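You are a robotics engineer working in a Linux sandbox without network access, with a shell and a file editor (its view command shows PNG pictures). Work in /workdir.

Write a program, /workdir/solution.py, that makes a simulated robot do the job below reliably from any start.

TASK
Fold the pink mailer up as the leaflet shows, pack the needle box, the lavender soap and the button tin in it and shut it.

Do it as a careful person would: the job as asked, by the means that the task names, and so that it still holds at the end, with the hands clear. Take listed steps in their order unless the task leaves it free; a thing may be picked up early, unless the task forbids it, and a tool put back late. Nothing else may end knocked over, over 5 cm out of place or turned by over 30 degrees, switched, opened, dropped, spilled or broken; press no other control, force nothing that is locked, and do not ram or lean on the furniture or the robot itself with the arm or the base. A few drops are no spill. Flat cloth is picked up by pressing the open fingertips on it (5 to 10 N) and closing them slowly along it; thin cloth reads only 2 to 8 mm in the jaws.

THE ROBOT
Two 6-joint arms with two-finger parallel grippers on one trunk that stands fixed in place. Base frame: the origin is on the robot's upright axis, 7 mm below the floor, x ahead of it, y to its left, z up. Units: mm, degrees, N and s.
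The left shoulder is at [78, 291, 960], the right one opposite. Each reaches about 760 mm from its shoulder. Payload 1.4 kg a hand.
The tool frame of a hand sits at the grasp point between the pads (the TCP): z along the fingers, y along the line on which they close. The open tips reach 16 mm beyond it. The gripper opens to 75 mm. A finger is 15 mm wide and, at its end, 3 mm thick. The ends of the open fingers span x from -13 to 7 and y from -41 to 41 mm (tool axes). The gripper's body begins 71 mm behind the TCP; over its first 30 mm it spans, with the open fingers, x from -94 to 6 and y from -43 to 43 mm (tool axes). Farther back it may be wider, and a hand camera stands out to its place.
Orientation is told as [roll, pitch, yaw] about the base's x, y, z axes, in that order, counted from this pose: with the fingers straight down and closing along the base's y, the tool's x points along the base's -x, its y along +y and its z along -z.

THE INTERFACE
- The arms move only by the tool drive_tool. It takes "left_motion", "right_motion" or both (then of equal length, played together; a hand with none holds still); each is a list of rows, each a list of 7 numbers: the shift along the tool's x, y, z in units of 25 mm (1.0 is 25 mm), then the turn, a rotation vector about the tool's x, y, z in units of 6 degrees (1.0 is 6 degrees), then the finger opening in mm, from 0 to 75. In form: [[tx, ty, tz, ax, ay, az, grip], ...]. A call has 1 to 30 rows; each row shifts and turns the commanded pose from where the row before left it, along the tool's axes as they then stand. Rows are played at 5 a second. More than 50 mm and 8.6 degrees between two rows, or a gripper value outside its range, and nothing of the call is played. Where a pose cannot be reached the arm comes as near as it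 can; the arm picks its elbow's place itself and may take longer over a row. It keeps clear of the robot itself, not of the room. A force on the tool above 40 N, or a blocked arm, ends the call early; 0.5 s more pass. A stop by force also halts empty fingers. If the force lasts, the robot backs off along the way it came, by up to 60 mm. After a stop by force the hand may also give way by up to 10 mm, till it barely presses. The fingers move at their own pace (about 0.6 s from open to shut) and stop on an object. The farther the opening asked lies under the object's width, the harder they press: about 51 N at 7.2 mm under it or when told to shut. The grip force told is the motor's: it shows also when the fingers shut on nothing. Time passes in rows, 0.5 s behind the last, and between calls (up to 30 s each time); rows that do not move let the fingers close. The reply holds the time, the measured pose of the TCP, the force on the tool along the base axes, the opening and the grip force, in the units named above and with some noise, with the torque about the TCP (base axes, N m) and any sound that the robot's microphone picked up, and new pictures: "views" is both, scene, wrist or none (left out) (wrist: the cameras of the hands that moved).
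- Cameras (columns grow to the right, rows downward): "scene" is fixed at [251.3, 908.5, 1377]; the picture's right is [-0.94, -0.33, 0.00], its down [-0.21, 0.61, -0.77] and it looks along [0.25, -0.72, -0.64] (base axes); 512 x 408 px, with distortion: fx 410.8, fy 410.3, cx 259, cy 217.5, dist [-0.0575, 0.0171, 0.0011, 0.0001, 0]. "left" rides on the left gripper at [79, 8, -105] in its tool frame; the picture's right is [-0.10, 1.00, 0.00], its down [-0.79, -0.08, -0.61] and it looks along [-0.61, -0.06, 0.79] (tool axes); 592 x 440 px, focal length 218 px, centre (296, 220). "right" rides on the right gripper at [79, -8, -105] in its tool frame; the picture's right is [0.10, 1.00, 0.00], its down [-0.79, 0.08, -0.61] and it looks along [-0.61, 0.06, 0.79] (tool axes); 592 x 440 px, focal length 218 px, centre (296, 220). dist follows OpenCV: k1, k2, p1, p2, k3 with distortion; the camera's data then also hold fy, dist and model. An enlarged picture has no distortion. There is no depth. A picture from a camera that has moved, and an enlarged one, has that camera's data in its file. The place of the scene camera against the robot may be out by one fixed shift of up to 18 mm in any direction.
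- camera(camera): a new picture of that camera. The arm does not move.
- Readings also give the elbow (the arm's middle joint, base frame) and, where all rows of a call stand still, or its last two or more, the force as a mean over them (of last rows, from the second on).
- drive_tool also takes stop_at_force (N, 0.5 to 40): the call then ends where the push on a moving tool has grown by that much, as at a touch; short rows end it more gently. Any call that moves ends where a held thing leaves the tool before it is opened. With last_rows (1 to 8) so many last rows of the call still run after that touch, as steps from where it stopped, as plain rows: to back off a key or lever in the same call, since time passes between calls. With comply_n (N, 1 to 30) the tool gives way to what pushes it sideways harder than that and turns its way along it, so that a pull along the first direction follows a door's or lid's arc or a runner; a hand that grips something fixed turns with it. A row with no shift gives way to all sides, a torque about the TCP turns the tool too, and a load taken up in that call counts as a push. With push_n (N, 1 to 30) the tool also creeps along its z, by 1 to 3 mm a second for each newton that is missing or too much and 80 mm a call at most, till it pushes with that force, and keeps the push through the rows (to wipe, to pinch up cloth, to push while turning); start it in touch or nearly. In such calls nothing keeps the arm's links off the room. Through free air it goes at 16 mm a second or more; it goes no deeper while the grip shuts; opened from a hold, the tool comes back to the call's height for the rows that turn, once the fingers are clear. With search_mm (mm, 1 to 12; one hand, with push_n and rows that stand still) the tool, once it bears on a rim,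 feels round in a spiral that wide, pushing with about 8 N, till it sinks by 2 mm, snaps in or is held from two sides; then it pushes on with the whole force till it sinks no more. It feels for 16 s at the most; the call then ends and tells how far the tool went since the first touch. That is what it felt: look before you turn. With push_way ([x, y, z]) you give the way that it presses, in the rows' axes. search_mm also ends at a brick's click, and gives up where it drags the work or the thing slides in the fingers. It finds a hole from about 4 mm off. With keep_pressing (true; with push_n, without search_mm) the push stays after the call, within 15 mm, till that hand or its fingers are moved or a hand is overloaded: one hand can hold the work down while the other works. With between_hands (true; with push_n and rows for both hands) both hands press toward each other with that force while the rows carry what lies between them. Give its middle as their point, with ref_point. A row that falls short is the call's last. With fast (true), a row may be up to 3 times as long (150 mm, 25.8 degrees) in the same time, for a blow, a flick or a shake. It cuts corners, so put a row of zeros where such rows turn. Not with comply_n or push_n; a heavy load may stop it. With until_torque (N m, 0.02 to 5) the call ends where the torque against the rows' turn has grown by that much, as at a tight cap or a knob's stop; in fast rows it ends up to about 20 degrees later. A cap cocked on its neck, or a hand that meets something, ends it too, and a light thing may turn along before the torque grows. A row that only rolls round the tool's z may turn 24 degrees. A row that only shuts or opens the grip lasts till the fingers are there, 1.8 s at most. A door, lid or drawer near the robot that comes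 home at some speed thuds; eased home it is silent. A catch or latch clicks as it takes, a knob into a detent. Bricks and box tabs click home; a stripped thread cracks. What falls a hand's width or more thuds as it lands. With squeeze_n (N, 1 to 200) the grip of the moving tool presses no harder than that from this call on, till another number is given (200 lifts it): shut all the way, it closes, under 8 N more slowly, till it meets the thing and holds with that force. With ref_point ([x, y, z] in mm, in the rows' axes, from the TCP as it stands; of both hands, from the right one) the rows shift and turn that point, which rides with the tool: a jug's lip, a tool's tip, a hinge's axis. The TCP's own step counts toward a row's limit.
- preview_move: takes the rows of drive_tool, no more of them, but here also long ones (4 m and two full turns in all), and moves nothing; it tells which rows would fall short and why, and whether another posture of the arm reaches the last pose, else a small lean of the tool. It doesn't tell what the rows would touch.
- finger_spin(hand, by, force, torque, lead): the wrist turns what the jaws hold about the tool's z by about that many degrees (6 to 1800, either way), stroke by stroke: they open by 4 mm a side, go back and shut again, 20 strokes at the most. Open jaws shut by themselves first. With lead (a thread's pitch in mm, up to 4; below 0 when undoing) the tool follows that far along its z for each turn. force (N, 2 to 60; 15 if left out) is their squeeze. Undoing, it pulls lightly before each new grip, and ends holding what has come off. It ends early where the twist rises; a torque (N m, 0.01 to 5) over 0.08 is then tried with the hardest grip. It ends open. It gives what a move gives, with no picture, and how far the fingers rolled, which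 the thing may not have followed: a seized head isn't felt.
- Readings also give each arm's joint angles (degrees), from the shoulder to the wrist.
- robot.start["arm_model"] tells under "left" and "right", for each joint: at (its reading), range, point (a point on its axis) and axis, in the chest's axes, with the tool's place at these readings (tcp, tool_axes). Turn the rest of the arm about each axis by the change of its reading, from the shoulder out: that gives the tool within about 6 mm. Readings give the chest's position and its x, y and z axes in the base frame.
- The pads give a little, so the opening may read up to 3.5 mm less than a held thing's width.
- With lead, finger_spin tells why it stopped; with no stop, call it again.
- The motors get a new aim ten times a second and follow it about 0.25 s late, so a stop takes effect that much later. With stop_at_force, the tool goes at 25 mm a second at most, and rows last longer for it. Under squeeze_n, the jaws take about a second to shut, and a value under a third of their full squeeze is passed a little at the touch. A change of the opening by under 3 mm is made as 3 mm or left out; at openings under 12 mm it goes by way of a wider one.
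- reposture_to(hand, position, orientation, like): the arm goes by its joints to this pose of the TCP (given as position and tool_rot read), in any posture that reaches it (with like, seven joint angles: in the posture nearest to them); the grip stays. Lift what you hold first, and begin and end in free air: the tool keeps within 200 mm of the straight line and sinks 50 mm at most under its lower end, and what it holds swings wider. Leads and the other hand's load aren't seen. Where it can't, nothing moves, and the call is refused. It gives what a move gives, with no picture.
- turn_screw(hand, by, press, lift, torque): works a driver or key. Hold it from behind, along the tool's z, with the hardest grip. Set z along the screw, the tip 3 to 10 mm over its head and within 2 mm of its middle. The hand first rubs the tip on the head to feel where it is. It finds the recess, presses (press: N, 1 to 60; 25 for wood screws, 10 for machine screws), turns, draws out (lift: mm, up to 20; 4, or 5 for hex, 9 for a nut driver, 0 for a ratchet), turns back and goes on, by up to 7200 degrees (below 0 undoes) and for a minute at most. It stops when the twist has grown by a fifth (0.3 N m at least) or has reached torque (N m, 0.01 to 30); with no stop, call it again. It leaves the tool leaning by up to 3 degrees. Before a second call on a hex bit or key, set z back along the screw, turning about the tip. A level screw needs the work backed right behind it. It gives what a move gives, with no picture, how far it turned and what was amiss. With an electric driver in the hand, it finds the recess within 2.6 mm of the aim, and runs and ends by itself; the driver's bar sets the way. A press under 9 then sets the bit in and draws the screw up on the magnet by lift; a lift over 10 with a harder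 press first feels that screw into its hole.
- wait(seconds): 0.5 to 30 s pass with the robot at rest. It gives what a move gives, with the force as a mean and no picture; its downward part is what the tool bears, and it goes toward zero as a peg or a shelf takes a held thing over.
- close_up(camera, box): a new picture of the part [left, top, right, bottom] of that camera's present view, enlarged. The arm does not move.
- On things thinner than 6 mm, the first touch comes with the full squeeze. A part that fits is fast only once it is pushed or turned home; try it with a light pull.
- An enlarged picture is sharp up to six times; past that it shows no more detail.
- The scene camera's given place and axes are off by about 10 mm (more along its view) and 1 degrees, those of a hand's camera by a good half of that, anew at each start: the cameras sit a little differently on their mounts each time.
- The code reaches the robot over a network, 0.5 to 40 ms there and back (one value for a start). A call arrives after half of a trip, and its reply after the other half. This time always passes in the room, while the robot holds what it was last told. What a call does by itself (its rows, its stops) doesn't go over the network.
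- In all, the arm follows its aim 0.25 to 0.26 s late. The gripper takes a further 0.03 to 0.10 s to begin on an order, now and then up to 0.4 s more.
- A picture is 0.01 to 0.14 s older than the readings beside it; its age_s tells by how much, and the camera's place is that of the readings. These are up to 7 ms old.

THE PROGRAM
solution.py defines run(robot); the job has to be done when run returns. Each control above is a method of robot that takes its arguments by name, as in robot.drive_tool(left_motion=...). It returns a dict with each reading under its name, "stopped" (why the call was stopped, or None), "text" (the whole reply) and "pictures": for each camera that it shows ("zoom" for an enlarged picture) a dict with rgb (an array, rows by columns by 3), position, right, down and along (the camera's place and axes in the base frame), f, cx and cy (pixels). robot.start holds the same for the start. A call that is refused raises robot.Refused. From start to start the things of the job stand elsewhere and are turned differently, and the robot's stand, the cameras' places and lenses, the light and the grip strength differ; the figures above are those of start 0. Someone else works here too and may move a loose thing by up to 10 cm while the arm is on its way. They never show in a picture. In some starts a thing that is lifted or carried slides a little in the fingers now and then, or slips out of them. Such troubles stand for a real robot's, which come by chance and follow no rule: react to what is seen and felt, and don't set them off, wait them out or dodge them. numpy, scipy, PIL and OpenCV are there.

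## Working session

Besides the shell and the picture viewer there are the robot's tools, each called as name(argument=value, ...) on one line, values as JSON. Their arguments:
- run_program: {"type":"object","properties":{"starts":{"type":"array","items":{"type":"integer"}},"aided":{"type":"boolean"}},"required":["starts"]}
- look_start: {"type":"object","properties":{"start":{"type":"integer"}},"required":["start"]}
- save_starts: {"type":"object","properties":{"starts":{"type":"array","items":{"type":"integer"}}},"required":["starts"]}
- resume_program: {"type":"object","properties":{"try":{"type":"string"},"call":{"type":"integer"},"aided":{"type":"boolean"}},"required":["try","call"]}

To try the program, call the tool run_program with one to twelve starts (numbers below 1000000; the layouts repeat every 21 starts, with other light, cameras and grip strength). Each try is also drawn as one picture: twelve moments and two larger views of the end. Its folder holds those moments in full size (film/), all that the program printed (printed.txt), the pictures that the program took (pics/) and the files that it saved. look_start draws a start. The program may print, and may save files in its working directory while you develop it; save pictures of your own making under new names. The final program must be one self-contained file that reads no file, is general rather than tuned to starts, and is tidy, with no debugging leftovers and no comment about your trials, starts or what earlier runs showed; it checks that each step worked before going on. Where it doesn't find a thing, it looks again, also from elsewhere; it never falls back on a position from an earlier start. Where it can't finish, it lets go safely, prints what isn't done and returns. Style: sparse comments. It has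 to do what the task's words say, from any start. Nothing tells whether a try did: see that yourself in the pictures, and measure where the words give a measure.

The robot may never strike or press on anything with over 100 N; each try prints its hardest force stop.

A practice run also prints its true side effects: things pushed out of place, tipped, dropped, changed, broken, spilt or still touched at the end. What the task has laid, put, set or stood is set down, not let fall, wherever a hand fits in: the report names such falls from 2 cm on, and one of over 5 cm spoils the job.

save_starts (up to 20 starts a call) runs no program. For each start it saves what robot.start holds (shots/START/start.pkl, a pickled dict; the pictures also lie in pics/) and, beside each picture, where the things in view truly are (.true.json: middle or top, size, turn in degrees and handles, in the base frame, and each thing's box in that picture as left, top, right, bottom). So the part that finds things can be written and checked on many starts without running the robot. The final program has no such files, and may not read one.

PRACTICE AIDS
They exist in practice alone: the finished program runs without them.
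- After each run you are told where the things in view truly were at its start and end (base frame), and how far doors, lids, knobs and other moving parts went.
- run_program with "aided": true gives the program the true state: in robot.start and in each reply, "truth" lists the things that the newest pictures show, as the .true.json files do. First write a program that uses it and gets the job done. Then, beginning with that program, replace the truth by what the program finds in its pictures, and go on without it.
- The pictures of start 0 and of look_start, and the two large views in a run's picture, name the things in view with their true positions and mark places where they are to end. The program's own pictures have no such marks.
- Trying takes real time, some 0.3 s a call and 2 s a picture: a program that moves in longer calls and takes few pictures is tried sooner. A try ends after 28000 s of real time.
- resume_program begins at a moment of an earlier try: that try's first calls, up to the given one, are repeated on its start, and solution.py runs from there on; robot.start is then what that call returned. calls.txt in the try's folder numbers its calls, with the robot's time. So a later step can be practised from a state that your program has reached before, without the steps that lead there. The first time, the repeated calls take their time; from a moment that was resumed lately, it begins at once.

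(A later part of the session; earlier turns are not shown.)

View /workdir/v/a.png

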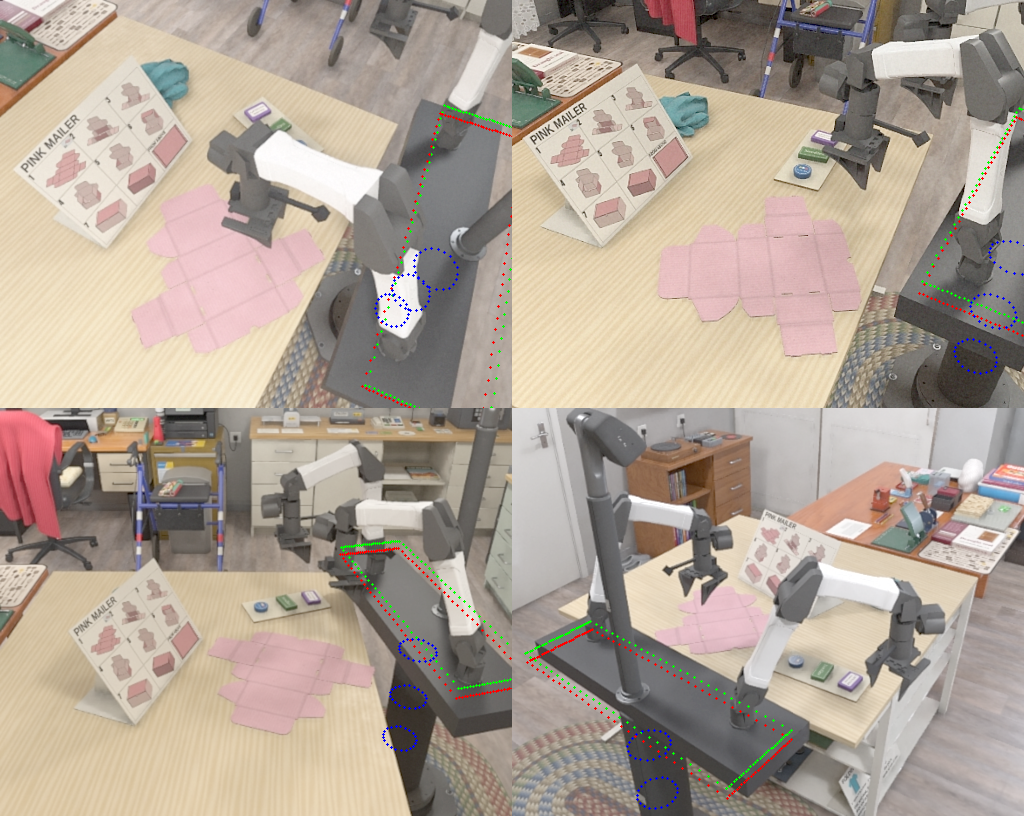

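```bash
cd /workdir
python3 - <<'E'
s=open('src/10_base.py').read()
a=s.index('def chain');b=s.index('def torques')
s=s[:a]+'''def chain(side, q):
    """The fingertips' place, the tool's axes and each joint's (point, axis), for one posture or many."""
    q = np.moveaxis(q, -1, 0)
    axes = spin(Z, q[0])
    point = SHOULDER[side] + 20 * axes[..., 0]
    joints = [(SHOULDER[side], Z)]
    for angle, link in zip(q[1:4], (UPPER_ARM * Z, vec(-60, 0, 245), WRIST * Z)):
        joints.append((point, axes[..., 1]))
        axes = axes @ spin(Y, angle)
        point = point + axes @ link
    joints.append((point, -axes[..., 0]))
    axes = axes @ spin(-X, q[4]) @ spin(Z, q[5])
    joints.append((point, axes[..., 2]))
    return point + axes @ WRIST_TO_TIP, axes, joints


def solve(side, tip, axes):
    """Joint angles for one pose or many, and the degrees left to the nearest limit (below 0: out of reach)."""
    x, y, z = np.moveaxis(tip - axes @ WRIST_TO_TIP - SHOULDER[side], -1, 0)
    swing = np.arctan2(y, x)
    axes = spin(-Z, np.degrees(swing)) @ axes
    pitch = np.arctan2(axes[..., 0, 2], axes[..., 2, 2]) % (2 * np.pi)
    r, h = np.hypot(x, y) - 20 - WRIST * np.sin(pitch), z - WRIST * np.cos(pitch)
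    stretch = (r * r + h * h - UPPER_ARM ** 2 - FOREARM ** 2) / (2 * UPPER_ARM * FOREARM)
    bend = np.arccos(np.clip(stretch, -1, 1))
    lift = np.arctan2(r, h) - np.arctan2(FOREARM * np.sin(bend), UPPER_ARM + FOREARM * np.cos(bend))
    elbow = bend + np.arctan2(60, 245)
    axes = spin(-Y, np.degrees(pitch)) @ axes
    sway, roll = np.arctan2(axes[..., 1, 2], axes[..., 2, 2]), np.arctan2(-axes[..., 0, 1], axes[..., 0, 0])
    q = np.degrees(np.stack([swing, lift, elbow, pitch - lift - elbow, sway, roll], -1))
    slack = np.degrees(bend) - 12 - 100 * np.maximum(stretch - 1, 0)
    return q, np.minimum(np.minimum(q - JOINT_LOW, JOINT_HIGH - q).min(-1), slack)


'''+s[b:]
s=s.replace('''def cross(a, b):
    return vec(a[1] * b[2] - a[2] * b[1], a[2] * b[0] - a[0] * b[2], a[0] * b[1] - a[1] * b[0])
''','''def spin(axis, angles):
    """The matrices of turns about one axis."""
    x, y, z = axis
    twist, angles = np.array([[0, -z, y], [z, 0, -x], [-y, x, 0]]), np.radians(angles)[..., None, None]
    return np.eye(3) + np.sin(angles) * twist + (1 - np.cos(angles)) * (twist @ twist)


def angle_to(ways, way):
    return np.degrees(np.arccos(np.clip(ways @ unit(way), -1, 1)))
''').replace('cross(z, x)','np.cross(z, x)')
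open('src/10_base.py','w').write(s)
s=open('src/20_arm.py').read()
s=s.replace("return q, min(slack + 2, (q - JOINT_LOW).min(), (JOINT_HIGH - q).min())","return q, np.minimum(slack + 2, np.minimum(q - JOINT_LOW, JOINT_HIGH - q).min(-1))")
s=s.replace("np.linalg.norm(swing) / 6)))","np.linalg.norm(swing) / 7.5)))")
open('src/20_arm.py','w').write(s)
s=open('src/30_model.py').read()
s=s.replace("CHART = panel_chart()\n","""CHART = panel_chart()
CHART_GAPS = np.array([ndimage.distance_transform_edt(CHART[::2, ::2] != number) for number in range(len(NAMES))],
                      np.float32)
""")
s=s.replace("fold = NAMES.index(parent), turn(axis * angle)","fold = NAMES.index(parent), turn(axis * angle)")
s=s.rstrip()+'''

    def distance(self, points, skip=()):
        """How far points are from the card."""
        least = np.full(points.shape[:-1], 60, np.float32)
        for name, gaps, axes, shift in zip(NAMES, CHART_GAPS, *self.placements()):
            if name not in skip:
                height = abs(points @ axes[:, 2] - shift @ axes[:, 2])
                near = height < least
                u, v = np.clip((points[near] - shift) @ axes[:, :2] + 350.5, 0, 699).astype(int).T
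                least[near] = np.minimum(least[near], np.hypot(gaps[v, u], height[near]))
        return least - CARD / 2


'''
s=s.replace("least = np.full(points.shape[:-1], 60","least = np.full(points.shape[:-1], 75")
open('src/30_model.py','w').write(s)
E
cat > src/45_plan.py <<'E'
# ---------------------------------------------------------------- keeping clear

def hand_balls():
    """Balls that fill the shut hand: place from the fingertips, radius, finger (-1, 0, 1) and room wanted."""
    balls = []
    for finger in (-1, 1):
        for back, radius, across in ((3, 1.5, [0]), (6, 1.7, [-1]), (9, 2, [-2]), (13, 2.4, [-11, -4, 3]),
                                     (18, 2.8, [-18, -7, 3]), (25, 3.5, [-26, -12, 2]), (34, 5, [-34, -17, 1]),
                                     (45, 7, [-42, -22, -1]), (58, 10, [-58, -32, -4]), (73, 12, [-79, -42, -5])):
            balls += [(x, finger * radius, -back, radius, finger, min(back * 0.2 - 0.5, 10)) for x in across]
    balls += [(x, y, -92, 14, 0, 10) for x in (-80, -55, -30, -5) for y in (-29, 0, 29)]
    balls += [(-42, 0, -back, 32, 0, 12) for back in (125, 155)]
    balls += [(x, 0, -128, 10, 0, 10) for x in (10, 30, 50)] + [(86, 0, -130, 26, 0, 10)]
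    return np.array(balls, float)


def all_attitudes():
    leans = [turn(heading(around) * tilt) for tilt in range(0, 101, 10)
             for around in np.linspace(0, 360, max(4 * round(6.4 * sin(tilt) + 0.45), 1), endpoint=False)]
    return (np.array(leans)[:, None] @ DOWN @ spin(Z, np.arange(0, 360, 15))).reshape(-1, 3, 3)


def pinching(normal, play=(0,)):
    """Attitudes that close along a way, give or take some degrees of twist."""
    first = np.roll(attitude(normal, Z + 0.001 * X), -1, 1)
    both = np.array([first, first @ spin(Z, 180)])
    return (both[:, None, None] @ spin(Y, np.arange(0, 360, 5))[:, None] @ spin(Z, vec(*play))).reshape(-1, 3, 3)


HAND = hand_balls()
BALL_RADIUS = np.r_[HAND[:, 3], 36, 36, 48, 42, 36, 36, 36, 42]
BALL_ROOM = np.r_[HAND[:, 5], [14] * 8]
BULKY = BALL_RADIUS > 6
ATTITUDES = all_attitudes()
PLATE = vec(60, 0, 873), vec(125, 425, 22)


def balls(side, q, grip):
    tip, axes, joints = chain(side, q)
    hand = tip[..., None, :] + (HAND[:, :3] + np.outer(HAND[:, 4], Y) * grip / 2) @ np.swapaxes(axes, -1, -2)
    (elbow, _), (cuff, _), (wrist, motor) = joints[2:5]
    return np.concatenate([hand, np.stack([wrist, wrist + 58 * motor, *np.linspace(elbow, cuff, 6)], -2)], -2)


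def box_distance(points, middle, half, axes=np.eye(3)):
    return np.linalg.norm(np.maximum(abs((points - middle) @ axes) - half, 0), axis=-1)


class Planner:
    """Finds postures and paths that keep the hands clear of the mailer, the table's things and each other."""

    def __init__(self, rig, table):
        self.rig, self.table = rig, table
        self.boxes = [PLATE]
        self.chance = np.random.default_rng(0)

    def body(self, arm):
        return balls(arm.side, solve(arm.side, *arm.aim)[0], arm.grip)

    def crowding(self, arm, q, grip, mailer, others, touch=(), least=0):
        """By how many mm each posture lacks the room it wants."""
        points = balls(arm.side, q, grip)
        gaps = np.minimum(mailer.distance(points, touch), points[..., 2] - self.table + 2)
        if touch:
            gaps[..., BULKY] = np.minimum(gaps[..., BULKY], mailer.distance(points[..., BULKY, :]))
        for box in self.boxes:
            gaps = np.minimum(gaps, box_distance(points, *box))
        lack = (np.maximum(BALL_ROOM, least) + BALL_RADIUS - gaps).max(-1)
        coarse = BALL_RADIUS > 11
        coarse[[0, 10]] = True
        for other in others:
            apart = distance.cdist(points[..., coarse, :].reshape(-1, 3), other[coarse]) - BALL_RADIUS[coarse]
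            lack = np.maximum(lack, (22 + BALL_RADIUS[coarse] - apart.min(1).reshape(*lack.shape, -1)).max(-1))
        return lack

    def stroke(self, arm, points, others=()):
        """Choose the hand's attitude at each point of a stroke; returns its cost and its waypoints.

        A point names at (a place, or a function of the attitudes) and the mailer's shape by then. It may
        name the attitudes allowed (options), a cost of them (wish) and the panels that the fingers may touch.
        """
        layers, grip = [], 0
        for point in points:
            grip = point.get('grip', grip)
            axes = point.get('options', point['shape'].axes @ ATTITUDES)
            at = point['at'](axes) if callable(point['at']) else np.tile(point['at'], (len(axes), 1))
            q, slack = arm.joints_for(at, axes)
            cost = 3 / np.maximum(slack - 2, 0.1) + (q[:, 4] / 75) ** 8 + point.get('wish', lambda _: 0)(axes)
            keep = np.nonzero((slack > 3.5) & (cost < 40))[0]
            before = np.zeros(len(keep), int)
            if layers and len(keep):
                _, last_axes, last_q, last_cost, _ = layers[-1]
                change = 12 * (3 - axes[keep].reshape(-1, 9) @ last_axes.reshape(-1, 9).T)
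                change = change * point.get('steady', 1) + last_cost + 99 * (abs(q[keep, 5:] - last_q[:, 5]) > 70)
                before = change.argmin(1)
                cost[keep] += change.min(1)
            if len(keep):
                lack = self.crowding(arm, q[keep] + arm.offsets, grip, point['shape'], others, point.get('touch', ()))
                cost[keep] += np.maximum(lack, 0) ** 2 / 2
            good = cost[keep] < 90
            if not good.any():
                return np.inf, None
            keep = keep[good]
            layers.append((at[keep], axes[keep], q[keep] + arm.offsets, cost[keep], before[good]))
        path, index = [], layers[-1][3].argmin()
        for point, (at, axes, q, _, before) in zip(points[::-1], layers[::-1]):
            path.insert(0, dict(point, at=at[index], axes=axes[index], q=q[index]))
            index = before[index]
        return layers[-1][3].min(), path

    def route(self, arm, goal, mailer, grip=None, least=10):
        """Waypoints through free air from the arm's aim to a posture."""
        start, others = solve(arm.side, *arm.aim)[0], [self.body(self.rig.other(arm))]
        grip = arm.grip if grip is None else grip

        def lack(q):
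            return self.crowding(arm, q, grip, mailer, others, least=least)

        def free(a, b):
            lacks = lack(np.linspace(a, b, int(span(a, b) / 1.6) + 2))
            steps = np.arange(len(lacks))
            return (lacks <= np.maximum(np.maximum(lacks[0] + 1 - steps, lacks[-1] + 1 - steps[::-1]), -3)).all()

        def search():
            if free(start, goal):
                return []
            noise = self.chance.normal(0, [14, 16, 16, 20, 22, 30], (500, 6)) * self.chance.uniform(0.2, 1.6, (500, 1))
            vias = start + (goal - start) * self.chance.uniform(0, 1, (500, 1)) + noise
            vias = np.clip(vias, np.maximum(JOINT_LOW + 6, [-180, -180, 35, -180, -180, -180]), JOINT_HIGH - 6)
            vias = vias[lack(vias) < -6]
            near, far = [], []
            for via in vias[np.argsort(span(start, vias) + span(vias, goal))]:
                leaves, arrives = free(start, via), free(via, goal)
                if leaves and arrives:
                    return [via]
                near, far = near + [via] * int(leaves), far + [via] * int(arrives)
                for pair in [(via, end) for end in far[:5] if leaves] + [(end, via) for end in near[:5] if arrives]:
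                    if free(*pair):
                        return list(pair)
            raise Trouble(f'the {arm.side} hand finds no free way')

        stops = [start, *search(), goal]
        postures = np.vstack([np.linspace(a, b, int(span(a, b) / 6.5) + 2)[1:] for a, b in zip(stops, stops[1:])])
        return [dict(at=at, axes=axes, step=45, push=0 * Z, grip=grip)
                for at, axes in zip(*chain(arm.side, postures)[:2])]


def span(a, b):
    """The length of a move between two postures, in weighted degrees."""
    return np.linalg.norm((a - b) * [1.3, 1.2, 1.1, 0.9, 0.9, 0.9], axis=-1)


E
sed -i 's/^from scipy.spatial.transform import Rotation/from scipy.spatial import distance\nfrom scipy.spatial.transform import Rotation/' src/10_base.py
./build.sh; cat > /tmp/t.py <<'E'
exec(open('/workdir/exp/off.py').read())
rig,more,d=offline(8);m=Mailer(more['m']);L,R=rig.arms
q=np.random.uniform([-40,0,40,-50,-50,-90],[40,60,120,80,50,90],(5,6));print(abs(solve('left',*chain('left',q)[:2])[0]-q).max(), np.linalg.det(pinching(X)[:3]),pinching(X)[0],len(ATTITUDES))
P=Planner(rig,m.centre[2]-1.4)
for arm in rig.arms:
    t=time.time()
    c,path=P.stroke(arm,[dict(at=m.folded({'front':a}).on('front',30,-120,-5)[0],shape=m.folded({'front':a})) for a in range(20,141,20)])
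    print(c,time.time()-t)
    for p in path: print(p['axes'][:,2]@m.axes*10,p['q'])
    t=time.time();r=P.route(arm,path[0]['q'],m,0);print(len(r),len(arm.plan(r)),time.time()-t)
E
python3 /tmp/t.py
```

```text
5.684341886080802e-14 [1. 1. 1.] [[ 0.  1.  0.]
 [-1.  0.  0.]
 [ 0.  0.  1.]] 5016
8.634017073189046 0.22844171524047852
[-0.   6.4 -7.7] [-47.2  18.3 143.6 -13.   26.6 -36.7]
[ 0.   7.7 -6.4] [-49.9  16.  148.9 -24.   34.  -34.5]
[ 0.   7.7 -6.4] [-47.5  13.8 145.8 -20.   32.5 -32.3]
[ 0.   7.7 -6.4] [-44.7  14.2 142.2 -18.   30.6 -29.8]
[ 0.   7.7 -6.4] [-41.9  16.6 138.3 -17.8  28.8 -27.4]
[ 0.   7.7 -6.4] [-39.5  20.6 134.7 -19.1  27.1 -25.5]
[ 0.   7.7 -6.4] [-37.7  25.4 131.7 -21.5  25.9 -24. ]
23 23 0.19947290420532227
8.508406086181388 0.19933009147644043
[-0.   6.4 -7.7] [ 65.   45.7  92.   24.8 -36.6  62.1]
[ 0.   7.7 -6.4] [ 67.2  43.4  96.1  18.4 -46.1  60.7]
[ 0.   7.7 -6.4] [ 65.2  42.3  94.3  19.6 -45.3  58.1]
[ 0.   7.7 -6.4] [ 62.9  42.3  92.   19.6 -44.3  55.1]
[ 0.   7.7 -6.4] [ 60.3  43.6  89.5  18.7 -43.2  52. ]
[ 0.   7.7 -6.4] [ 58.   46.   87.1  16.9 -42.1  49.2]
[ 0.   7.7 -6.4] [ 56.1  49.   85.   14.5 -41.1  47. ]
24 24 0.09760379791259766
```

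```bash
cd /workdir && python3 - <<'E'
s=open('src/45_plan.py').read()
s=s.replace('''    def crowding(self, arm, q, grip, mailer, others, touch=(), least=0):''','''    def crowding(self, arm, q, grip, shapes, others, touch=(), least=0):''')
s=s.replace('''        gaps = np.minimum(mailer.distance(points, touch), points[..., 2] - self.table + 2)
        if touch:
            gaps[..., BULKY] = np.minimum(gaps[..., BULKY], mailer.distance(points[..., BULKY, :]))
''','''        gaps = points[..., 2] - self.table + 2
        for shape in shapes:
            gaps = np.minimum(gaps, shape.distance(points, touch))
            if touch:
                gaps[..., BULKY] = np.minimum(gaps[..., BULKY], shape.distance(points[..., BULKY, :]) + 8)
''')
s=s.replace("lack = self.crowding(arm, q[keep] + arm.offsets, grip, point['shape'], others, point.get('touch', ()))","""lack = self.crowding(arm, q[keep] + arm.offsets, grip, [point['shape'], *point.get('later', ())],
                                     others, point.get('touch', ()))""")
s=s.replace("self.crowding(arm, q, grip, mailer, others, least=least)","self.crowding(arm, q, grip, [mailer], others, least=least)")
open('src/45_plan.py','w').write(s)
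E
cat > src/60_work.py <<'E'
# ---------------------------------------------------------------- working with both hands

def upright(axes):
    return (angle_to(axes[..., 2], -Z) / 22) ** 2 + (axes[..., 2, 1] / 0.3) ** 2


class Hands:
    """Strokes by one hand while the other holds the mailer down."""

    def __init__(self, rig, mailer):
        self.rig, self.mailer = rig, mailer
        self.planner = Planner(rig, mailer.centre[2] - CARD / 2)
        self.holder = None

    def travel(self, arm, q, grip=None):
        return self.planner.route(arm, q, self.mailer, grip)

    def park(self, arm):
        if arm is self.holder:
            self.let_go()
        if span(solve(arm.side, *arm.aim)[0], PARKED[arm.side]) > 8:
            self.rig.move(arm, *self.travel(arm, PARKED[arm.side]))

    def let_go(self):
        if self.holder:
            arm, self.holder = self.holder, None
            tip, axes = arm.aim
            self.rig.move(arm, dict(push=0 * Z, rows=2), dict(at=tip + 10 * Z - 12 * axes[:, 2]))

    def clashes(self, arm, path):
        """Whether the other hand is in the way of a path."""
        body = [self.planner.body(self.rig.other(arm))]
        return any(self.planner.crowding(arm, point['q'][None], 40, [], body)
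                   > max(self.planner.crowding(arm, point['q'][None], 40, [], []), 4) for point in path)

    def best_hold(self, arm, spots, shapes, others):
        plans = [self.planner.stroke(arm, [dict(at=spot, shape=self.mailer, later=shapes, wish=upright)], others)
                 for spot in spots]
        return min(((cost + rank, path) for rank, (cost, path) in enumerate(plans)), key=lambda plan: plan[0])

    def share(self, strokes, spots):
        """Choose one of some strokes, the hand for it and the other hand's hold."""
        plans = []
        for number, points in enumerate(strokes):
            shapes = [point['shape'] for point in points[::2] + points[-1:]]
            if self.holder and min(np.linalg.norm(spots - self.holder.aim[0], axis=1)) < 25:
                lack = self.planner.crowding(self.holder, solve(self.holder.side, *self.holder.aim)[0][None], 0,
                                             shapes, [])[0]
                cost, path = self.planner.stroke(self.rig.other(self.holder), points, [self.planner.body(self.holder)])
                plans.append((cost + max(lack, 0) ** 2 / 2 - 8, number, self.rig.other(self.holder), path, None))
            for arm in self.rig.arms:
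                other = self.rig.other(arm)
                cost, path = self.planner.stroke(arm, points)
                if cost < min([plan[0] for plan in plans] + [90]):
                    bodies = [balls(arm.side, point['q'], 20) for point in path]
                    more, hold = self.best_hold(other, spots, shapes, bodies)
                    plans.append((cost + more, number, arm, path, hold))
                    if more > 15:
                        more, hold = self.best_hold(other, spots, shapes, [0 * bodies[0] + p['at'] for p in path])
                        if hold:
                            cost, path = self.planner.stroke(arm, points, [balls(other.side, hold[0]['q'], 0)])
                            plans.append((cost + more, number, arm, path, hold))
        cost, *plan = min(plans, key=lambda plan: plan[0], default=[np.inf])
        print('   plans', [(round(p[0]) if p[0] < 999 else '-', p[1], p[2].side[0], bool(p[4])) for p in plans])  # DEBUG
        if np.isinf(cost):
            raise Trouble('the hands do not reach')
        return plan

    def prepare(self, strokes, spots, force=14):
        """Set the holding hand down for one of some strokes; returns its number, the free hand and its path."""
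        number, arm, path, hold = self.share(strokes, np.array([self.mailer.at(*spot, CARD / 2) for spot in spots]))
        if hold:
            self.let_go()
            other, (hold,) = self.rig.other(arm), hold
            if self.clashes(other, [hold]):
                self.park(arm)
            above = solve(other.side, hold['at'] + 18 * Z, hold['axes'])[0]
            self.rig.move(other, *self.travel(other, above, 0), dict(at=hold['at'], step=5),
                          dict(push=-force * Z, rows=3))
            self.holder = other
        return number, arm, path

    def follow(self, arm, path):
        self.rig.move(arm, *self.travel(arm, path[0]['q'], path[0].get('grip', 0)), *path)


E
cat >> exp/dbg.py <<'E'
def resume(robot,path):
    rig=Rig(Spy(robot));more=load_state(rig,'/workdir/runs/'+path+'.state');H=globals().get('Job',Hands)(rig,Mailer(more['m']))
    if more.get('holder'): H.holder=getattr(rig,more['holder'])
    H.bias=more.get('bias',vec(4.7,-4.6,-1.8))
    if path.startswith('008'):
        for a in rig.arms: a.lag=TYPICAL_LAG.copy();a.sag*=0
    return rig,H,H.mailer
def keep(H,name): save_state(H.rig,name,m=H.mailer.state,holder=H.holder and H.holder.side,bias=H.bias)
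def peek(H,tag='',arm=None,adopt=True):
    H.rig.view(arm);S=H.rig.robot;print(S.n,tag,S.true())
    if DRY or not adopt: return
    t=S.T.get('pink mailer')
    if t and t['n']>=S.moved: H.mailer.state[:2]=t['centre'][:2]+H.bias[:2];H.mailer.state[5]=t['yaw']
    for n in CREASES:
        if n in S.T and S.T[n]['n']>=S.moved: H.mailer[n]=S.T[n]['now']
E
cat > exp/e14.py <<'E'
def pry(m,name,s,edge,v,top):
    pivot=abs(PANELS[name,s][1][0]);r=edge-pivot;out=m.way(s,0)
    def wish(a): return lambda R:(angle_to(R[...,1]*np.sign(R[...,1]@out)[...,None],out*cos(a)+Z*sin(a))/(5+a/2))**2+(R[...,2]@m.way(0,1)/(.1+a/60))**2
    pts=[dict(at=m.at(s*(edge+14),v,22),shape=m,wish=wish(0)),dict(at=m.at(s*(edge+7),v,-1.4),shape=m,wish=wish(0),step=5,steady=9)]
    for a in(4,12,25,40,top):
        d=out*cos(a)+Z*sin(a)
        pts.append(dict(at=m.at(s*pivot,v,0)+(r+1.5)*d,push=-3*d,shape=m.folded({(name,s):a}),touch=[(name,s)],wish=wish(a*.6),step=4,a=a,steady=3))
    return pts
def do_pry(H,arm,path,s):
    m,rig=H.mailer,H.rig;out=m.way(s,0)
    H.follow(arm,path[:2]+[dict(push=-2.5*Z,rows=2)]);show(rig,arm,m,'down');z=arm.tip[2]
    at=path[1]['at']-6*out;at[2]=z
    rig.move(arm,dict(at=at,step=2),dict(push=-4*out-2.5*Z,rows=3));show(rig,arm,m,'in')
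    for p in path[2:]: rig.move(arm,p,views='wrist');show(rig,arm,m,p['a'])
    rig.move(arm,dict(at=p['at']-p['push']*7,push=0*Z,step=8));return z
def run(robot):
    rig,H,m=resume(robot,'008_start19/cal')
    for wall,t in(('front',-1),):
        n,arm,path=H.prepare([pry(m,wall+' ear',s,148.4,t*100,55) for s in(1,)],[(-20,10),(0,0)]);s=1;ear=(wall+' ear',s);show(rig,H.holder,m)
        z=do_pry(H,arm,path,s)-m.centre[2];m[ear]=20;peek(H,'rel',arm)
        out=m.way(s,0)
        wish=lambda R:(angle_to(R[...,2],-out*sin(55)-Z*cos(55))/10)**2+(R[...,1]@m.way(0,1)/.3)**2
        pts=[dict(at=m.at(s*165,t*105,16),shape=m,wish=wish),dict(at=m.at(s*150,t*105,z+4),shape=m,wish=wish,step=5),
             dict(at=m.at(s*104,t*105,z+3),shape=m.folded({ear:45}),touch=[ear],wish=wish,step=6,a=0)]
        for a in(8,16,25,40,55):
            sh=m.folded({wall:a,ear:45});pts.append(dict(at=sh.on(wall,s*92,t*108,-3)[0],push=-out,shape=sh,touch=[ear,wall],wish=wish,step=4,a=a))
        c,path=H.planner.stroke(arm,pts,[H.planner.body(H.holder)]);print(c)
        H.follow(arm,path[:2])
        for p in path[2:]: rig.move(arm,p,views='wrist');show(rig,arm,m,p['a'])
        rig.move(arm,dict(at=m.at(s*160,t*140,20),push=0*Z));m[wall]=20;peek(H,'rel',arm)
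        keep(H,'a')
E
./build.sh exp/e14.py && python3 exp/dry.py 2>&1 | tail
```

```text
   plans [(74, 0, 'l', True), ('-', 0, 'l', True), (4, 0, 'r', True)]
10 rel 
89.16215004597122
19 rel 
== state a call 63
dry ok, sim time 36
```

```bash
cd /workdir && sed -i 's/ear:45/ear:65/g' exp/e14.py && ./build.sh exp/e14.py && python3 exp/dry.py 2>&1 | tail -4
```

```text
62.31761830200156
19 rel 
== state a call 63
dry ok, sim time 36
```

resume_program(try="runs/008_start19", call=44, aided=true)

```text
start 19: the program ran to its end; ended at 161 s after 19 calls; force stops 0; side effects: swap box is still touched; picture: runs/020_start19/film.png
truly, at the start (base frame, mm): pink mailer middle [446.0, 123.0, 751.0], turned -93.0 degrees; needle box middle [478.0, -289.0, 766.0], turned 49.0 degrees; pink mailer inside top [450.0, 123.0, 753.0], turned -93.0 degrees; lavender soap middle [411.0, -222.0, 766.0], turned 40.0 degrees; button tin middle [545.0, -357.0, 766.0], turned 45.0 degrees; pink mailer right front ear middle [349.0, 8.0, 751.0], turned to -0.0 degrees (shut 90.0, open 0.0); pink mailer front wall middle [353.0, 128.0, 751.0], turned to 0.0 degrees (shut 90.0, open 0.0); pink mailer right outer wall middle [439.0, -11.0, 751.0], turned to -0.0 degrees (shut 90.0, open 0.0); pink mailer left front ear middle [360.0, 248.0, 751.0], turned to -0.0 degrees (shut 90.0, open 0.0); pink mailer right wall top middle [438.0, -51.0, 751.0], turned to 0.0 degrees (shut 90.0, open 0.0); pink mailer right inner wall middle [436.0, -90.0, 751.0], turned to 0.0 degrees (shut 90.0, open 0.0); pink mailer left outer wall middle [452.0, 258.0, 751.0], turned to -0.0 degrees (shut 90.0, open 0.0); pink mailer right back ear middle [532.0, -1.0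, 751.0], turned to 0.0 degrees (shut 90.0, open 0.0); pink mailer back wall middle [539.0, 119.0, 751.0], turned to -0.0 degrees (shut 90.0, open 0.0); pink mailer left wall top middle [454.0, 298.0, 751.0], turned to 0.0 degrees (shut 90.0, open 0.0); pink mailer left back ear middle [543.0, 239.0, 751.0], turned to 0.0 degrees (shut 90.0, open 0.0)
truly, at the end (base frame, mm): pink mailer middle [452.0, 132.0, 751.0], turned -96.0 degrees; needle box middle [478.0, -289.0, 766.0], turned 49.0 degrees; pink mailer inside top [456.0, 132.0, 753.0], turned -96.0 degrees; lavender soap middle [411.0, -222.0, 766.0], turned 40.0 degrees; button tin middle [545.0, -357.0, 766.0], turned 45.0 degrees; pink mailer right front ear middle [349.0, 26.0, 765.0], turned to 30.6 degrees (shut 90.0, open 0.0); pink mailer back wall middle [544.0, 123.0, 751.0], turned to 0.0 degrees (shut 90.0, open 0.0); pink mailer front wall middle [359.0, 142.0, 752.0], turned to 1.3 degrees (shut 90.0, open 0.0); pink mailer left outer wall middle [466.0, 267.0, 751.0], turned to 0.0 degrees (shut 90.0, open 0.0); pink mailer left back ear middle [555.0, 242.0, 751.0], turned to 0.0 degrees (shut 90.0, open 0.0); pink mailer right inner wall middle [429.0, -81.0, 751.0], turned to -0.0 degrees (shut 90.0, open 0.0); pink mailer left front ear middle [373.0, 262.0, 752.0], turned to 0.0 degrees (shut 90.0, open 0.0); pink mailer right outer wall middle [437.0, -2.0, 751.0], turned to 0.0 degrees (shut 90.0, open 0.0); pink mailer left wall top middle [470.0, 306.0, 751.0], turned to -0.0 degrees (shut 90.0, open 0.0); pink mailer right back ear middle [530.0, 3.0, 751.0], turned to 0.0 degrees (shut 90.0, open 0.0); pink mailer lid middle [635.0, 113.0, 751.0], turned to -0.0 degrees (shut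 90.0, open 0.0)
truly, parts that move: pink mailer right front ear turns from 90 (shut) to 0 (open) degrees: -0 at the start, -0 to 66.8 on the way, 30.6 at the end; pink mailer front wall turns from 90 (shut) to 0 (open) degrees: 0 at the start, 0 to 4.3 on the way, 1.3 at the end; pink mailer right outer wall turns from 90 (shut) to 0 (open) degrees: -0 at the start, -0 to -0 on the way, 0 at the end; pink mailer left front ear turns from 90 (shut) to 0 (open) degrees: -0 at the start, -0 to -0 on the way, 0 at the end; pink mailer right wall top turns from 90 (shut) to 0 (open) degrees: 0 at the start, 0 to 0 on the way, -0 at the end; pink mailer right inner wall turns from 90 (shut) to 0 (open) degrees: 0 at the start, 0 to 0 on the way, -0 at the end; pink mailer left outer wall turns from 90 (shut) to 0 (open) degrees: -0 at the start, -0 to -0 on the way, 0 at the end; pink mailer right back ear turns from 90 (shut) to 0 (open) degrees: 0 at the start, 0 to 0 on the way, 0 at the end
   plans [(74, 0, 'l', True), ('-', 0, 'l', True), (4, 0, 'r', True)]
1  l [-18.8   4.3   1.3] e [ 1.2 -5.7 -0.1] F [-1.7  0.1 17.5]  T [446, 123, 751] y-93 
2 down r [ 154.9 -104.3   -0.3] e [-0.5 -4.3  1.1] F [ 3.  -2.   5.3]  T [446, 123, 751] y-93 
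3 in r [ 148.7 -104.7    0.3] e [-0.7 -4.7  0.6] F [ 6.5 -3.1  2.8]  T [446, 123, 751] y-93 
4 4 r [ 147.7 -103.8    4.4] e [-2.  -3.8  0.6] F [ 2.5  1.1 -2.9]  T [446, 123, 751] y-93 fe+=3
5 12 r [ 147.8 -104.3    6.3] e [-0.9 -4.3 -5.1] F [ 8.  -4.2  1.8]  T [446, 123, 751] y-93 fe+=6
6 25 r [ 146.  -103.4   17.2] e [ 1.3 -3.4 -6. ] F [ 3.4  0.2 -3.5]  T [446, 123, 751] y-93 fe+=16
7 40 r [123.  -97.8  29.6] e [-14.    2.2  -5.7] F [ 5.2 -4.6 -0.2]  T [446, 123, 751] y-93 fe+=3
8 55 r [115.3 -99.4  37. ] e [-11.1   0.6  -8. ] F [ 6.1 -4.5  0.3]  T [446, 123, 751] y-93 fe+=3
10 rel T [446, 123, 751] y-93 fe+=3
3.225120980651199
12 0 r [ 135.5 -107.4    1.1] e [31.5 -2.4 -1.6] F [17.5 -5.  12.7]  T [449, 128, 751] y-94 fe+=6
13 8 r [ 101.4 -106.9    2.1] e [ 9.4  1.  -2.1] F [2.7 1.2 2.7]  T [452, 132, 751] y-96 fe+=30
14 16 r [  96.5 -108.8    9.2] e [ 4.5 -2.  -2.2] F [ 0.1  2.8 -5.6]  T [452, 132, 751] y-96 fe+=39
15 25 r [  96.7 -108.2   15. ] e [ 4.7 -3.7 -4.1] F [ 0.9 -1.4 -5.4]  T [452, 132, 751] y-96 fe+=43
16 40 r [  96.9 -104.9   21.1] e [ 4.9 -7.  -9.7] F [ 0.7 -1.3 -5.4]  T [452, 132, 751] y-96 front=4 fe+=47
17 55 r [ 95.5 -95.1  31.9] e [ 3.5 -6.6 -8.5] F [ 1.2 -2.4 -5. ]  T [452, 132, 751] y-96 front=4 fe+=67
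19 rel T [452, 132, 751] y-96 front=1 fe+=31
== state a call 63
```

```bash
cd /workdir && ls runs/020_start19/pics/*.png | tail -14; python3 - <<'E'
import glob,cv2,numpy as np
f=sorted(glob.glob('/workdir/runs/020_start19/pics/*right.png'))[-12:]
ims=[cv2.resize(cv2.imread(x)[90:290,190:430],None,fx=2,fy=2,interpolation=cv2.INTER_CUBIC) for x in f]
cv2.imwrite('/workdir/v/a.png',np.vstack([np.hstack(ims[i:i+4]) for i in range(0,12,4)]))
E
```

```text
runs/020_start19/pics/068_right.png
runs/020_start19/pics/069_right.png
runs/020_start19/pics/070_right.png
runs/020_start19/pics/071_right.png
runs/020_start19/pics/072_right.png
runs/020_start19/pics/075_right.png
runs/020_start19/pics/077_right.png
runs/020_start19/pics/079_right.png
runs/020_start19/pics/080_right.png
runs/020_start19/pics/081_right.png
runs/020_start19/pics/082_right.png
runs/020_start19/pics/083_right.png
runs/020_start19/pics/085_right.png
```

View /workdir/v/a.png

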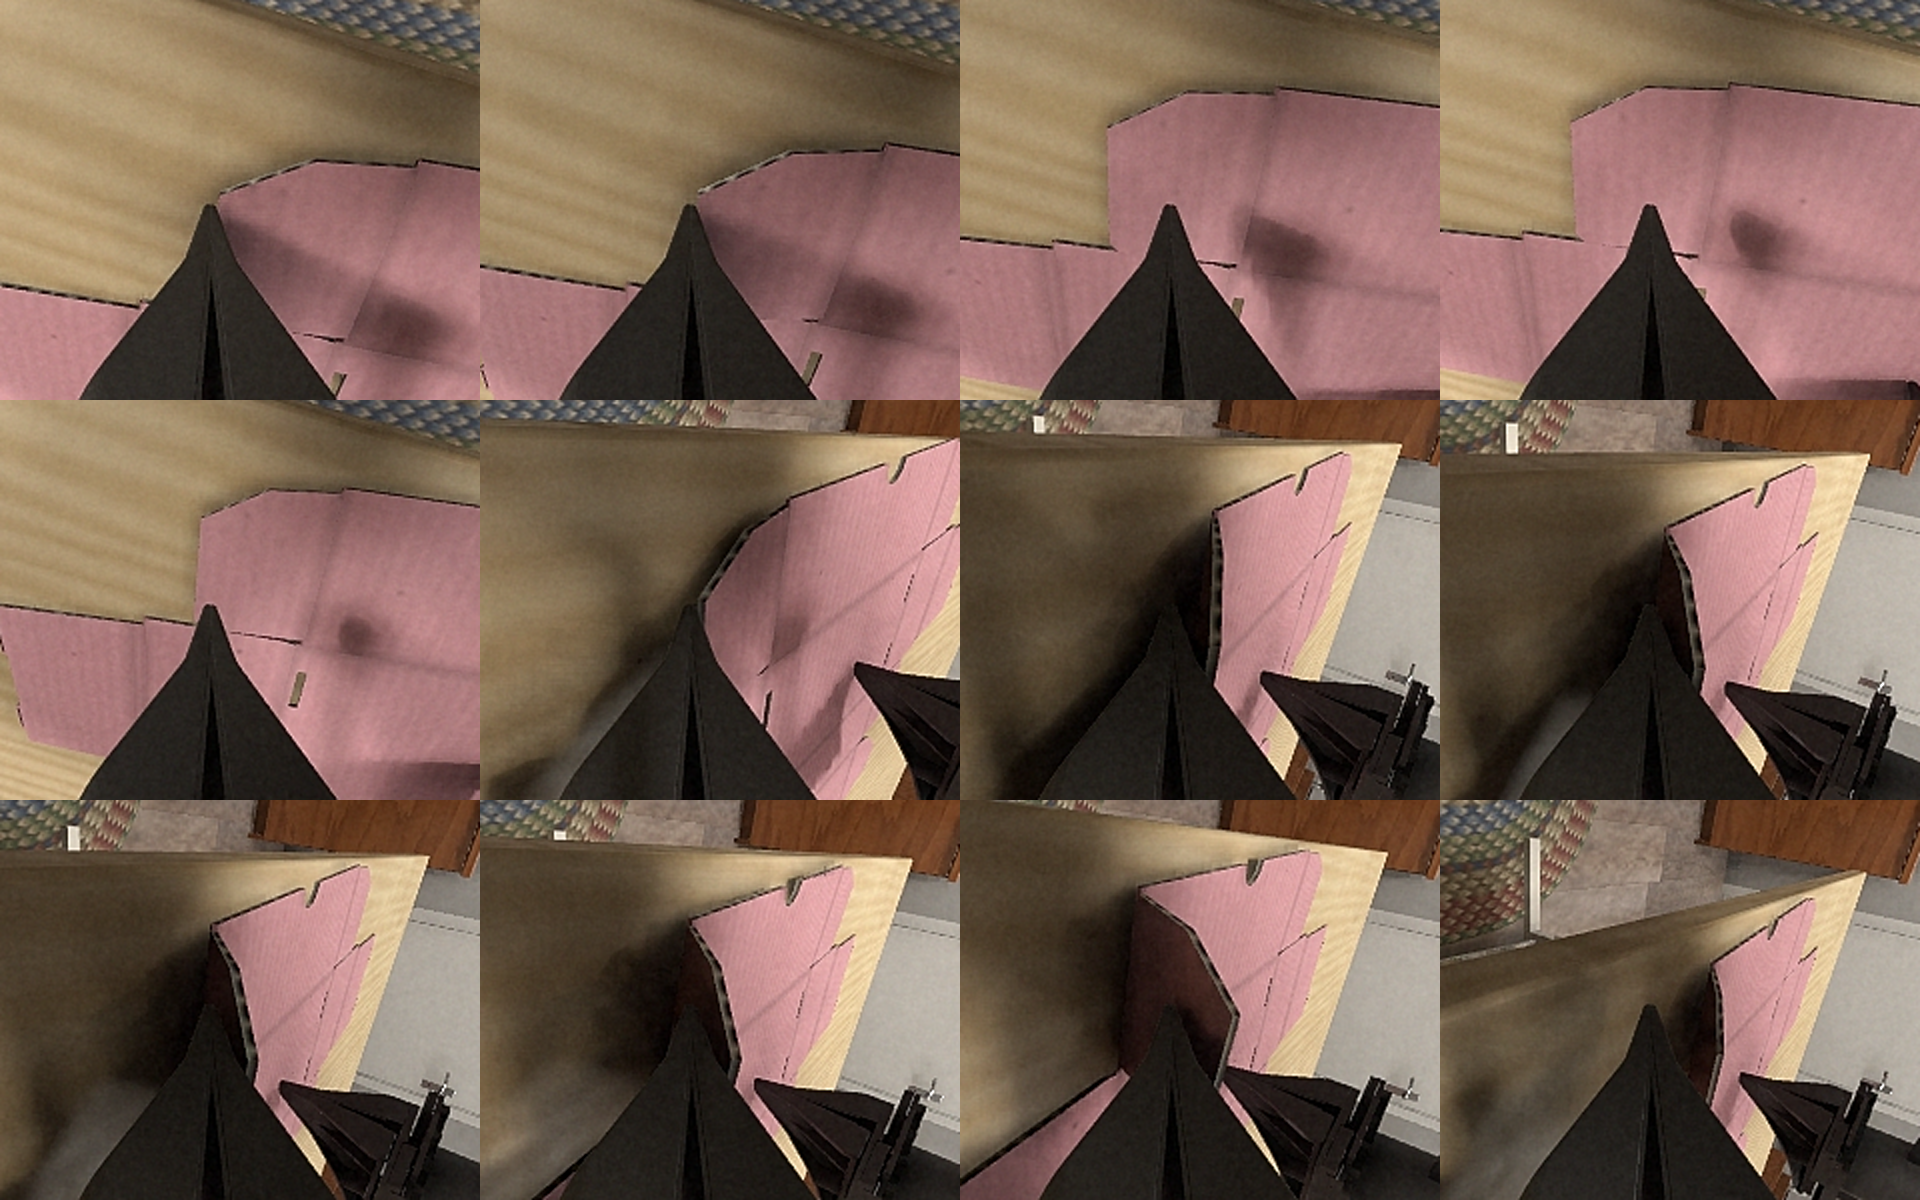

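```bash
cd /workdir && cat > exp/e15.py <<'E'
def run(robot):
    rig,H,m=resume(robot,'020_start19/a');L,R=rig.arms;ear=('front ear',1)
    def on(sh,u,**k):
        p,A=sh.on(ear,u,-105);return dict(at=p,shape=sh,options=pinching(A[:,2]),wish=lambda R:(angle_to(R[...,2],-A[:,0])/20)**2,touch=[ear],step=6,**k)
    s0=m.folded({ear:36})
    pts=[on(s0,165,grip=24),on(s0,118),on(s0,118,grip=0,rows=5)]+[on(m.folded({ear:45,'front':a}),118,a=a) for a in(0,10,20,30,45,60)]
    c,path=H.planner.stroke(R,pts,[H.planner.body(L)]);print(c)
    H.follow(R,path[:3]);show(rig,R,m)
    for p in path[3:]: rig.move(R,p,views='wrist');show(rig,R,m,p['a'])
    rig.move(R,*path[:4:-1],dict(grip=24,rows=3),dict(at=path[5]['at']-50*path[5]['axes'][:,2]));m['front']=20;peek(H,'rel',R)
    keep(H,'a')
    def arc(a,**k):
        sh=m.folded({'front':max(a,m['front'])});return dict(at=m.folded({'front':a}).on('front',40,-118,-5)[0],shape=sh,touch=['front'],step=8,a=a,wish=lambda R:(np.maximum(angle_to(R[...,2],sh.on('front',0,0)[1][:,2])-80,0)/4)**2,**k)
    m['front']=max(m['front'],25)
    pts=[dict(at=m.at(40,-140,12),shape=m)]+[arc(a) for a in(8,30,50,70,90,110,125,140)]
    n,arm,path=H.prepare([pts],[(0,10),(-40,10),(40,10),(0,30),(-70,10)],20)
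    H.follow(arm,path[:2])
    for p in path[2:]: rig.move(arm,p,views='wrist');show(rig,arm,m,p['a'])
    for hold in(25,50,100,0):
        rig.move(arm,*[dict(p,step=20) for p in path[:1:-1]],views='wrist');show(rig,arm,m,'rel')
        if hold: rig.move(arm,*[dict(p,step=15) for p in path[2:]],dict(rows=hold))
    peek(H);keep(H,'b')
E
./build.sh exp/e15.py && python3 exp/dry.py 2>&1 | tail
```

```text
== state a call 72
   plans [('-', 0, 'r', False)]
Traceback (most recent call last):
  File "/workdir/exp/dry.py", line 28, in <module>
    run(fake);print('dry ok, sim time',round(fake.t))
    ~~~^^^^^^
  File "<string>", line 1052, in run
  File "<string>", line 952, in prepare
  File "<string>", line 947, in share
Trouble: the hands do not reach
```

```bash
cd /workdir && sed -i 's|\[:,2\])-80,0)/4)\*\*2|[:,2])-max(80,140-a),0)/6)**2|' exp/e15.py && ./build.sh exp/e15.py && python3 exp/dry.py 2>&1 | tail
```

```text
3.975989740256174
9 rel 
== state a call 72
   plans [(78, 0, 'r', False), (11, 0, 'l', True), (1, 0, 'r', True)]
34  
== state b call 97
dry ok, sim time 92
```

resume_program(try="runs/020_start19", call=63, aided=true)

```text
start 19: the program ran to its end; ended at 255 s after 33 calls; force stops 0; side effects: swap box is still touched; picture: runs/021_start19/film.png
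truly, at the start (base frame, mm): pink mailer middle [446.0, 123.0, 751.0], turned -93.0 degrees; needle box middle [478.0, -289.0, 766.0], turned 49.0 degrees; pink mailer inside top [450.0, 123.0, 753.0], turned -93.0 degrees; lavender soap middle [411.0, -222.0, 766.0], turned 40.0 degrees; button tin middle [545.0, -357.0, 766.0], turned 45.0 degrees; pink mailer right front ear middle [349.0, 8.0, 751.0], turned to -0.0 degrees (shut 90.0, open 0.0); pink mailer front wall middle [353.0, 128.0, 751.0], turned to 0.0 degrees (shut 90.0, open 0.0); pink mailer right outer wall middle [439.0, -11.0, 751.0], turned to -0.0 degrees (shut 90.0, open 0.0); pink mailer left front ear middle [360.0, 248.0, 751.0], turned to -0.0 degrees (shut 90.0, open 0.0); pink mailer right wall top middle [438.0, -51.0, 751.0], turned to 0.0 degrees (shut 90.0, open 0.0); pink mailer right inner wall middle [436.0, -90.0, 751.0], turned to 0.0 degrees (shut 90.0, open 0.0); pink mailer left outer wall middle [452.0, 258.0, 751.0], turned to -0.0 degrees (shut 90.0, open 0.0); pink mailer right back ear middle [532.0, -1.0, 751.0], turned to 0.0 degrees (shut 90.0, open 0.0); pink mailer back wall middle [539.0, 119.0, 751.0], turned to -0.0 degrees (shut 90.0, open 0.0); pink mailer left wall top middle [454.0, 298.0, 751.0], turned to 0.0 degrees (shut 90.0, open 0.0); pink mailer left back ear middle [543.0, 239.0, 751.0], turned to 0.0 degrees (shut 90.0, open 0.0)
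truly, at the end (base frame, mm): pink mailer middle [452.0, 130.0, 751.0], turned -98.0 degrees; needle box middle [478.0, -289.0, 766.0], turned 49.0 degrees; pink mailer inside top [456.0, 130.0, 753.0], turned -98.0 degrees; button tin middle [545.0, -357.0, 766.0], turned 45.0 degrees; pink mailer back wall middle [544.0, 118.0, 751.0], turned to 0.0 degrees (shut 90.0, open 0.0); pink mailer right front ear middle [351.0, 27.0, 775.0], turned to 30.7 degrees (shut 90.0, open 0.0); pink mailer front wall middle [362.0, 143.0, 763.0], turned to 18.3 degrees (shut 90.0, open 0.0); pink mailer left outer wall middle [471.0, 264.0, 751.0], turned to 0.0 degrees (shut 90.0, open 0.0); pink mailer right outer wall middle [434.0, -3.0, 751.0], turned to -0.0 degrees (shut 90.0, open 0.0); pink mailer left back ear middle [559.0, 237.0, 751.0], turned to 0.0 degrees (shut 90.0, open 0.0); pink mailer right back ear middle [526.0, -1.0, 751.0], turned to 0.0 degrees (shut 90.0, open 0.0); pink mailer left front ear middle [380.0, 262.0, 762.0], turned to 0.0 degrees (shut 90.0, open 0.0); pink mailer right wall top middle [428.0, -43.0, 751.0], turned to 0.1 degrees (shut 90.0, open 0.0); pink mailer left wall top middle [476.0, 304.0, 751.0], turned to -0.0 degrees (shut 90.0, open 0.0); pink mailer lid middle [635.0, 105.0, 751.0], turned to -0.0 degrees (shut 90.0, open 0.0); pink mailer right inner wall middle [423.0, -82.0, 751.0], turned to -0.0 degrees (shut 90.0, open 0.0)
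truly, parts that move: pink mailer right front ear turns from 90 (shut) to 0 (open) degrees: -0 at the start, -0 to 66.8 on the way, 30.7 at the end; pink mailer front wall turns from 90 (shut) to 0 (open) degrees: 0 at the start, 0 to 42.1 on the way, 18.3 at the end; pink mailer right outer wall turns from 90 (shut) to 0 (open) degrees: -0 at the start, -0.2 to -0 on the way, -0 at the end; pink mailer left front ear turns from 90 (shut) to 0 (open) degrees: -0 at the start, -0 to -0 on the way, 0 at the end; pink mailer right wall top turns from 90 (shut) to 0 (open) degrees: 0 at the start, 0 to 0.1 on the way, 0.1 at the end; pink mailer right inner wall turns from 90 (shut) to 0 (open) degrees: 0 at the start, 0 to 0 on the way, -0 at the end; pink mailer left outer wall turns from 90 (shut) to 0 (open) degrees: -0 at the start, -0 to -0 on the way, 0 at the end; pink mailer right back ear turns from 90 (shut) to 0 (open) degrees: 0 at the start, 0 to 0 on the way, 0 at the end
3.975989740256174
1  r [ 111.2 -105.4   14.4] e [-2.4 -0.7 -0.2] F [ 3.  -3.   4.5] w2.2 T [452, 132, 751] y-96 fe+=36
2 0 r [ 108.7 -104.3   19.2] e [-2.5  0.7  3. ] F [ 0.9 -0.9 -1.4] w1.9 T [452, 132, 751] y-96 front=1 fe+=45
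3 10 r [ 110.  -101.6   21.8] e [-1.3 -0.2 -2.6] F [ 2.  -4.1  1.9] w2.2 T [452, 132, 751] y-96 front=6 fe+=46
4 20 r [110.7 -96.6  29.7] e [-0.6 -0.1 -2.2] F [ 2.1 -5.3  1.6] w1.9 T [452, 132, 751] y-96 front=18 fe+=46
5 30 r [110.8 -92.6  34.8] e [-0.4 -2.2 -3.6] F [ 2.7 -6.2  1.5] w2.2 T [452, 132, 751] y-96 front=26 fe+=46
6 45 r [110.8 -88.7  39.5] e [-0.5 -9.4 -6.3] F [ 3.3 -7.4 -0.6] w2.4 T [451, 132, 751] y-97 front=34 fe+=47
7 60 r [107.4 -85.9  44.2] e [ -3.9 -19.2  -6. ] F [  3.3 -11.5   0.6] w2.4 T [452, 132, 751] y-99 front=42 fe+=50
9 rel T [452, 131, 751] y-98 front=18 fe+=31
== state a call 72
   plans [(92, 0, 'r', False), (11, 0, 'l', True), (1, 0, 'r', True)]
13 30 r [ 80.4 -47.7 101.6] e [40.4 64.5 75.2] F [-4.1  3.1 -0.8]  T [452, 131, 751] y-98 front=18 fe+=31
14 50 r [ 87.7 -26.9 109.9] e [47.7 73.  66. ] F [ 0.8 -1.3 -3.7]  T [452, 131, 751] y-98 front=18 fe+=31
15 70 r [ 94.8  -7.  119.6] e [54.8 75.3 63.5] F [ 0.6 -1.2 -2.2]  T [452, 131, 751] y-98 front=18 fe+=31
16 90 r [101.1   1.1 109.3] e [61.1 62.6 47.8] F [ 4.  -3.5  0.2]  T [452, 131, 751] y-98 front=18 fe+=31
17 110 r [105.   19.   99.9] e [65.  59.1 40.3] F [ 4.  -4.7  0.9]  T [452, 131, 751] y-98 front=18 fe+=31
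18 125 r [105.7  34.8  90.5] e [65.7 60.1 37.2] F [ 3.9 -4.9  1.4]  T [452, 131, 751] y-98 front=18 fe+=31
19 140 r [104.8  43.2  79.3] e [64.8 55.8 36. ] F [ 4.2 -4.8  0.6]  T [452, 131, 751] y-98 front=18 fe+=31
20 rel r [ 76.1 -55.2 100.1] e [36.1 57.  73.6] F [0.2 0.1 2.4]  T [452, 131, 751] y-98 front=18 fe+=31
23 rel r [ 75.4 -56.  100.5] e [35.4 56.3 74.1] F [0.4 0.7 3.3]  T [452, 131, 751] y-98 front=18 fe+=31
27 rel r [ 76.3 -54.9 100.2] e [36.3 57.3 73.8] F [-0.1  0.3  2.8]  T [452, 130, 751] y-98 front=18 fe+=31
32 rel r [ 77.3 -54.2  99.6] e [37.3 58.  73.2] F [0.3 0.1 2.6]  T [452, 130, 751] y-98 front=18 fe+=31
33  T [452, 130, 751] y-98 front=18 fe+=31
== state b call 96
```

```bash
cd /workdir && sed -n 70,80p runs/021_start19/calls.txt | cut -c1-400; python3 mont.py v/a.png 2 1 runs/021_start19/film/0[789]*.png runs/021_start19/film/10*.png; ls runs/021_start19/film
```

```text
70 171.9 s drive_tool
71 175.6 s drive_tool
72 175.6 s camera
73 181.1 s drive_tool
74 184.8 s drive_tool
75 188.8 s drive_tool
76 190.0 s drive_tool
77 191.1 s drive_tool
78 192.2 s drive_tool
79 193.3 s drive_tool
80 194.4 s drive_tool
00_119s.png
01_130s.png
02_145s.png
03_153s.png
04_166s.png
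05_176s.png
06_199s.png
07_211s.png
08_224s.png
09_241s.png
10_255s.png
11_255s.png
```

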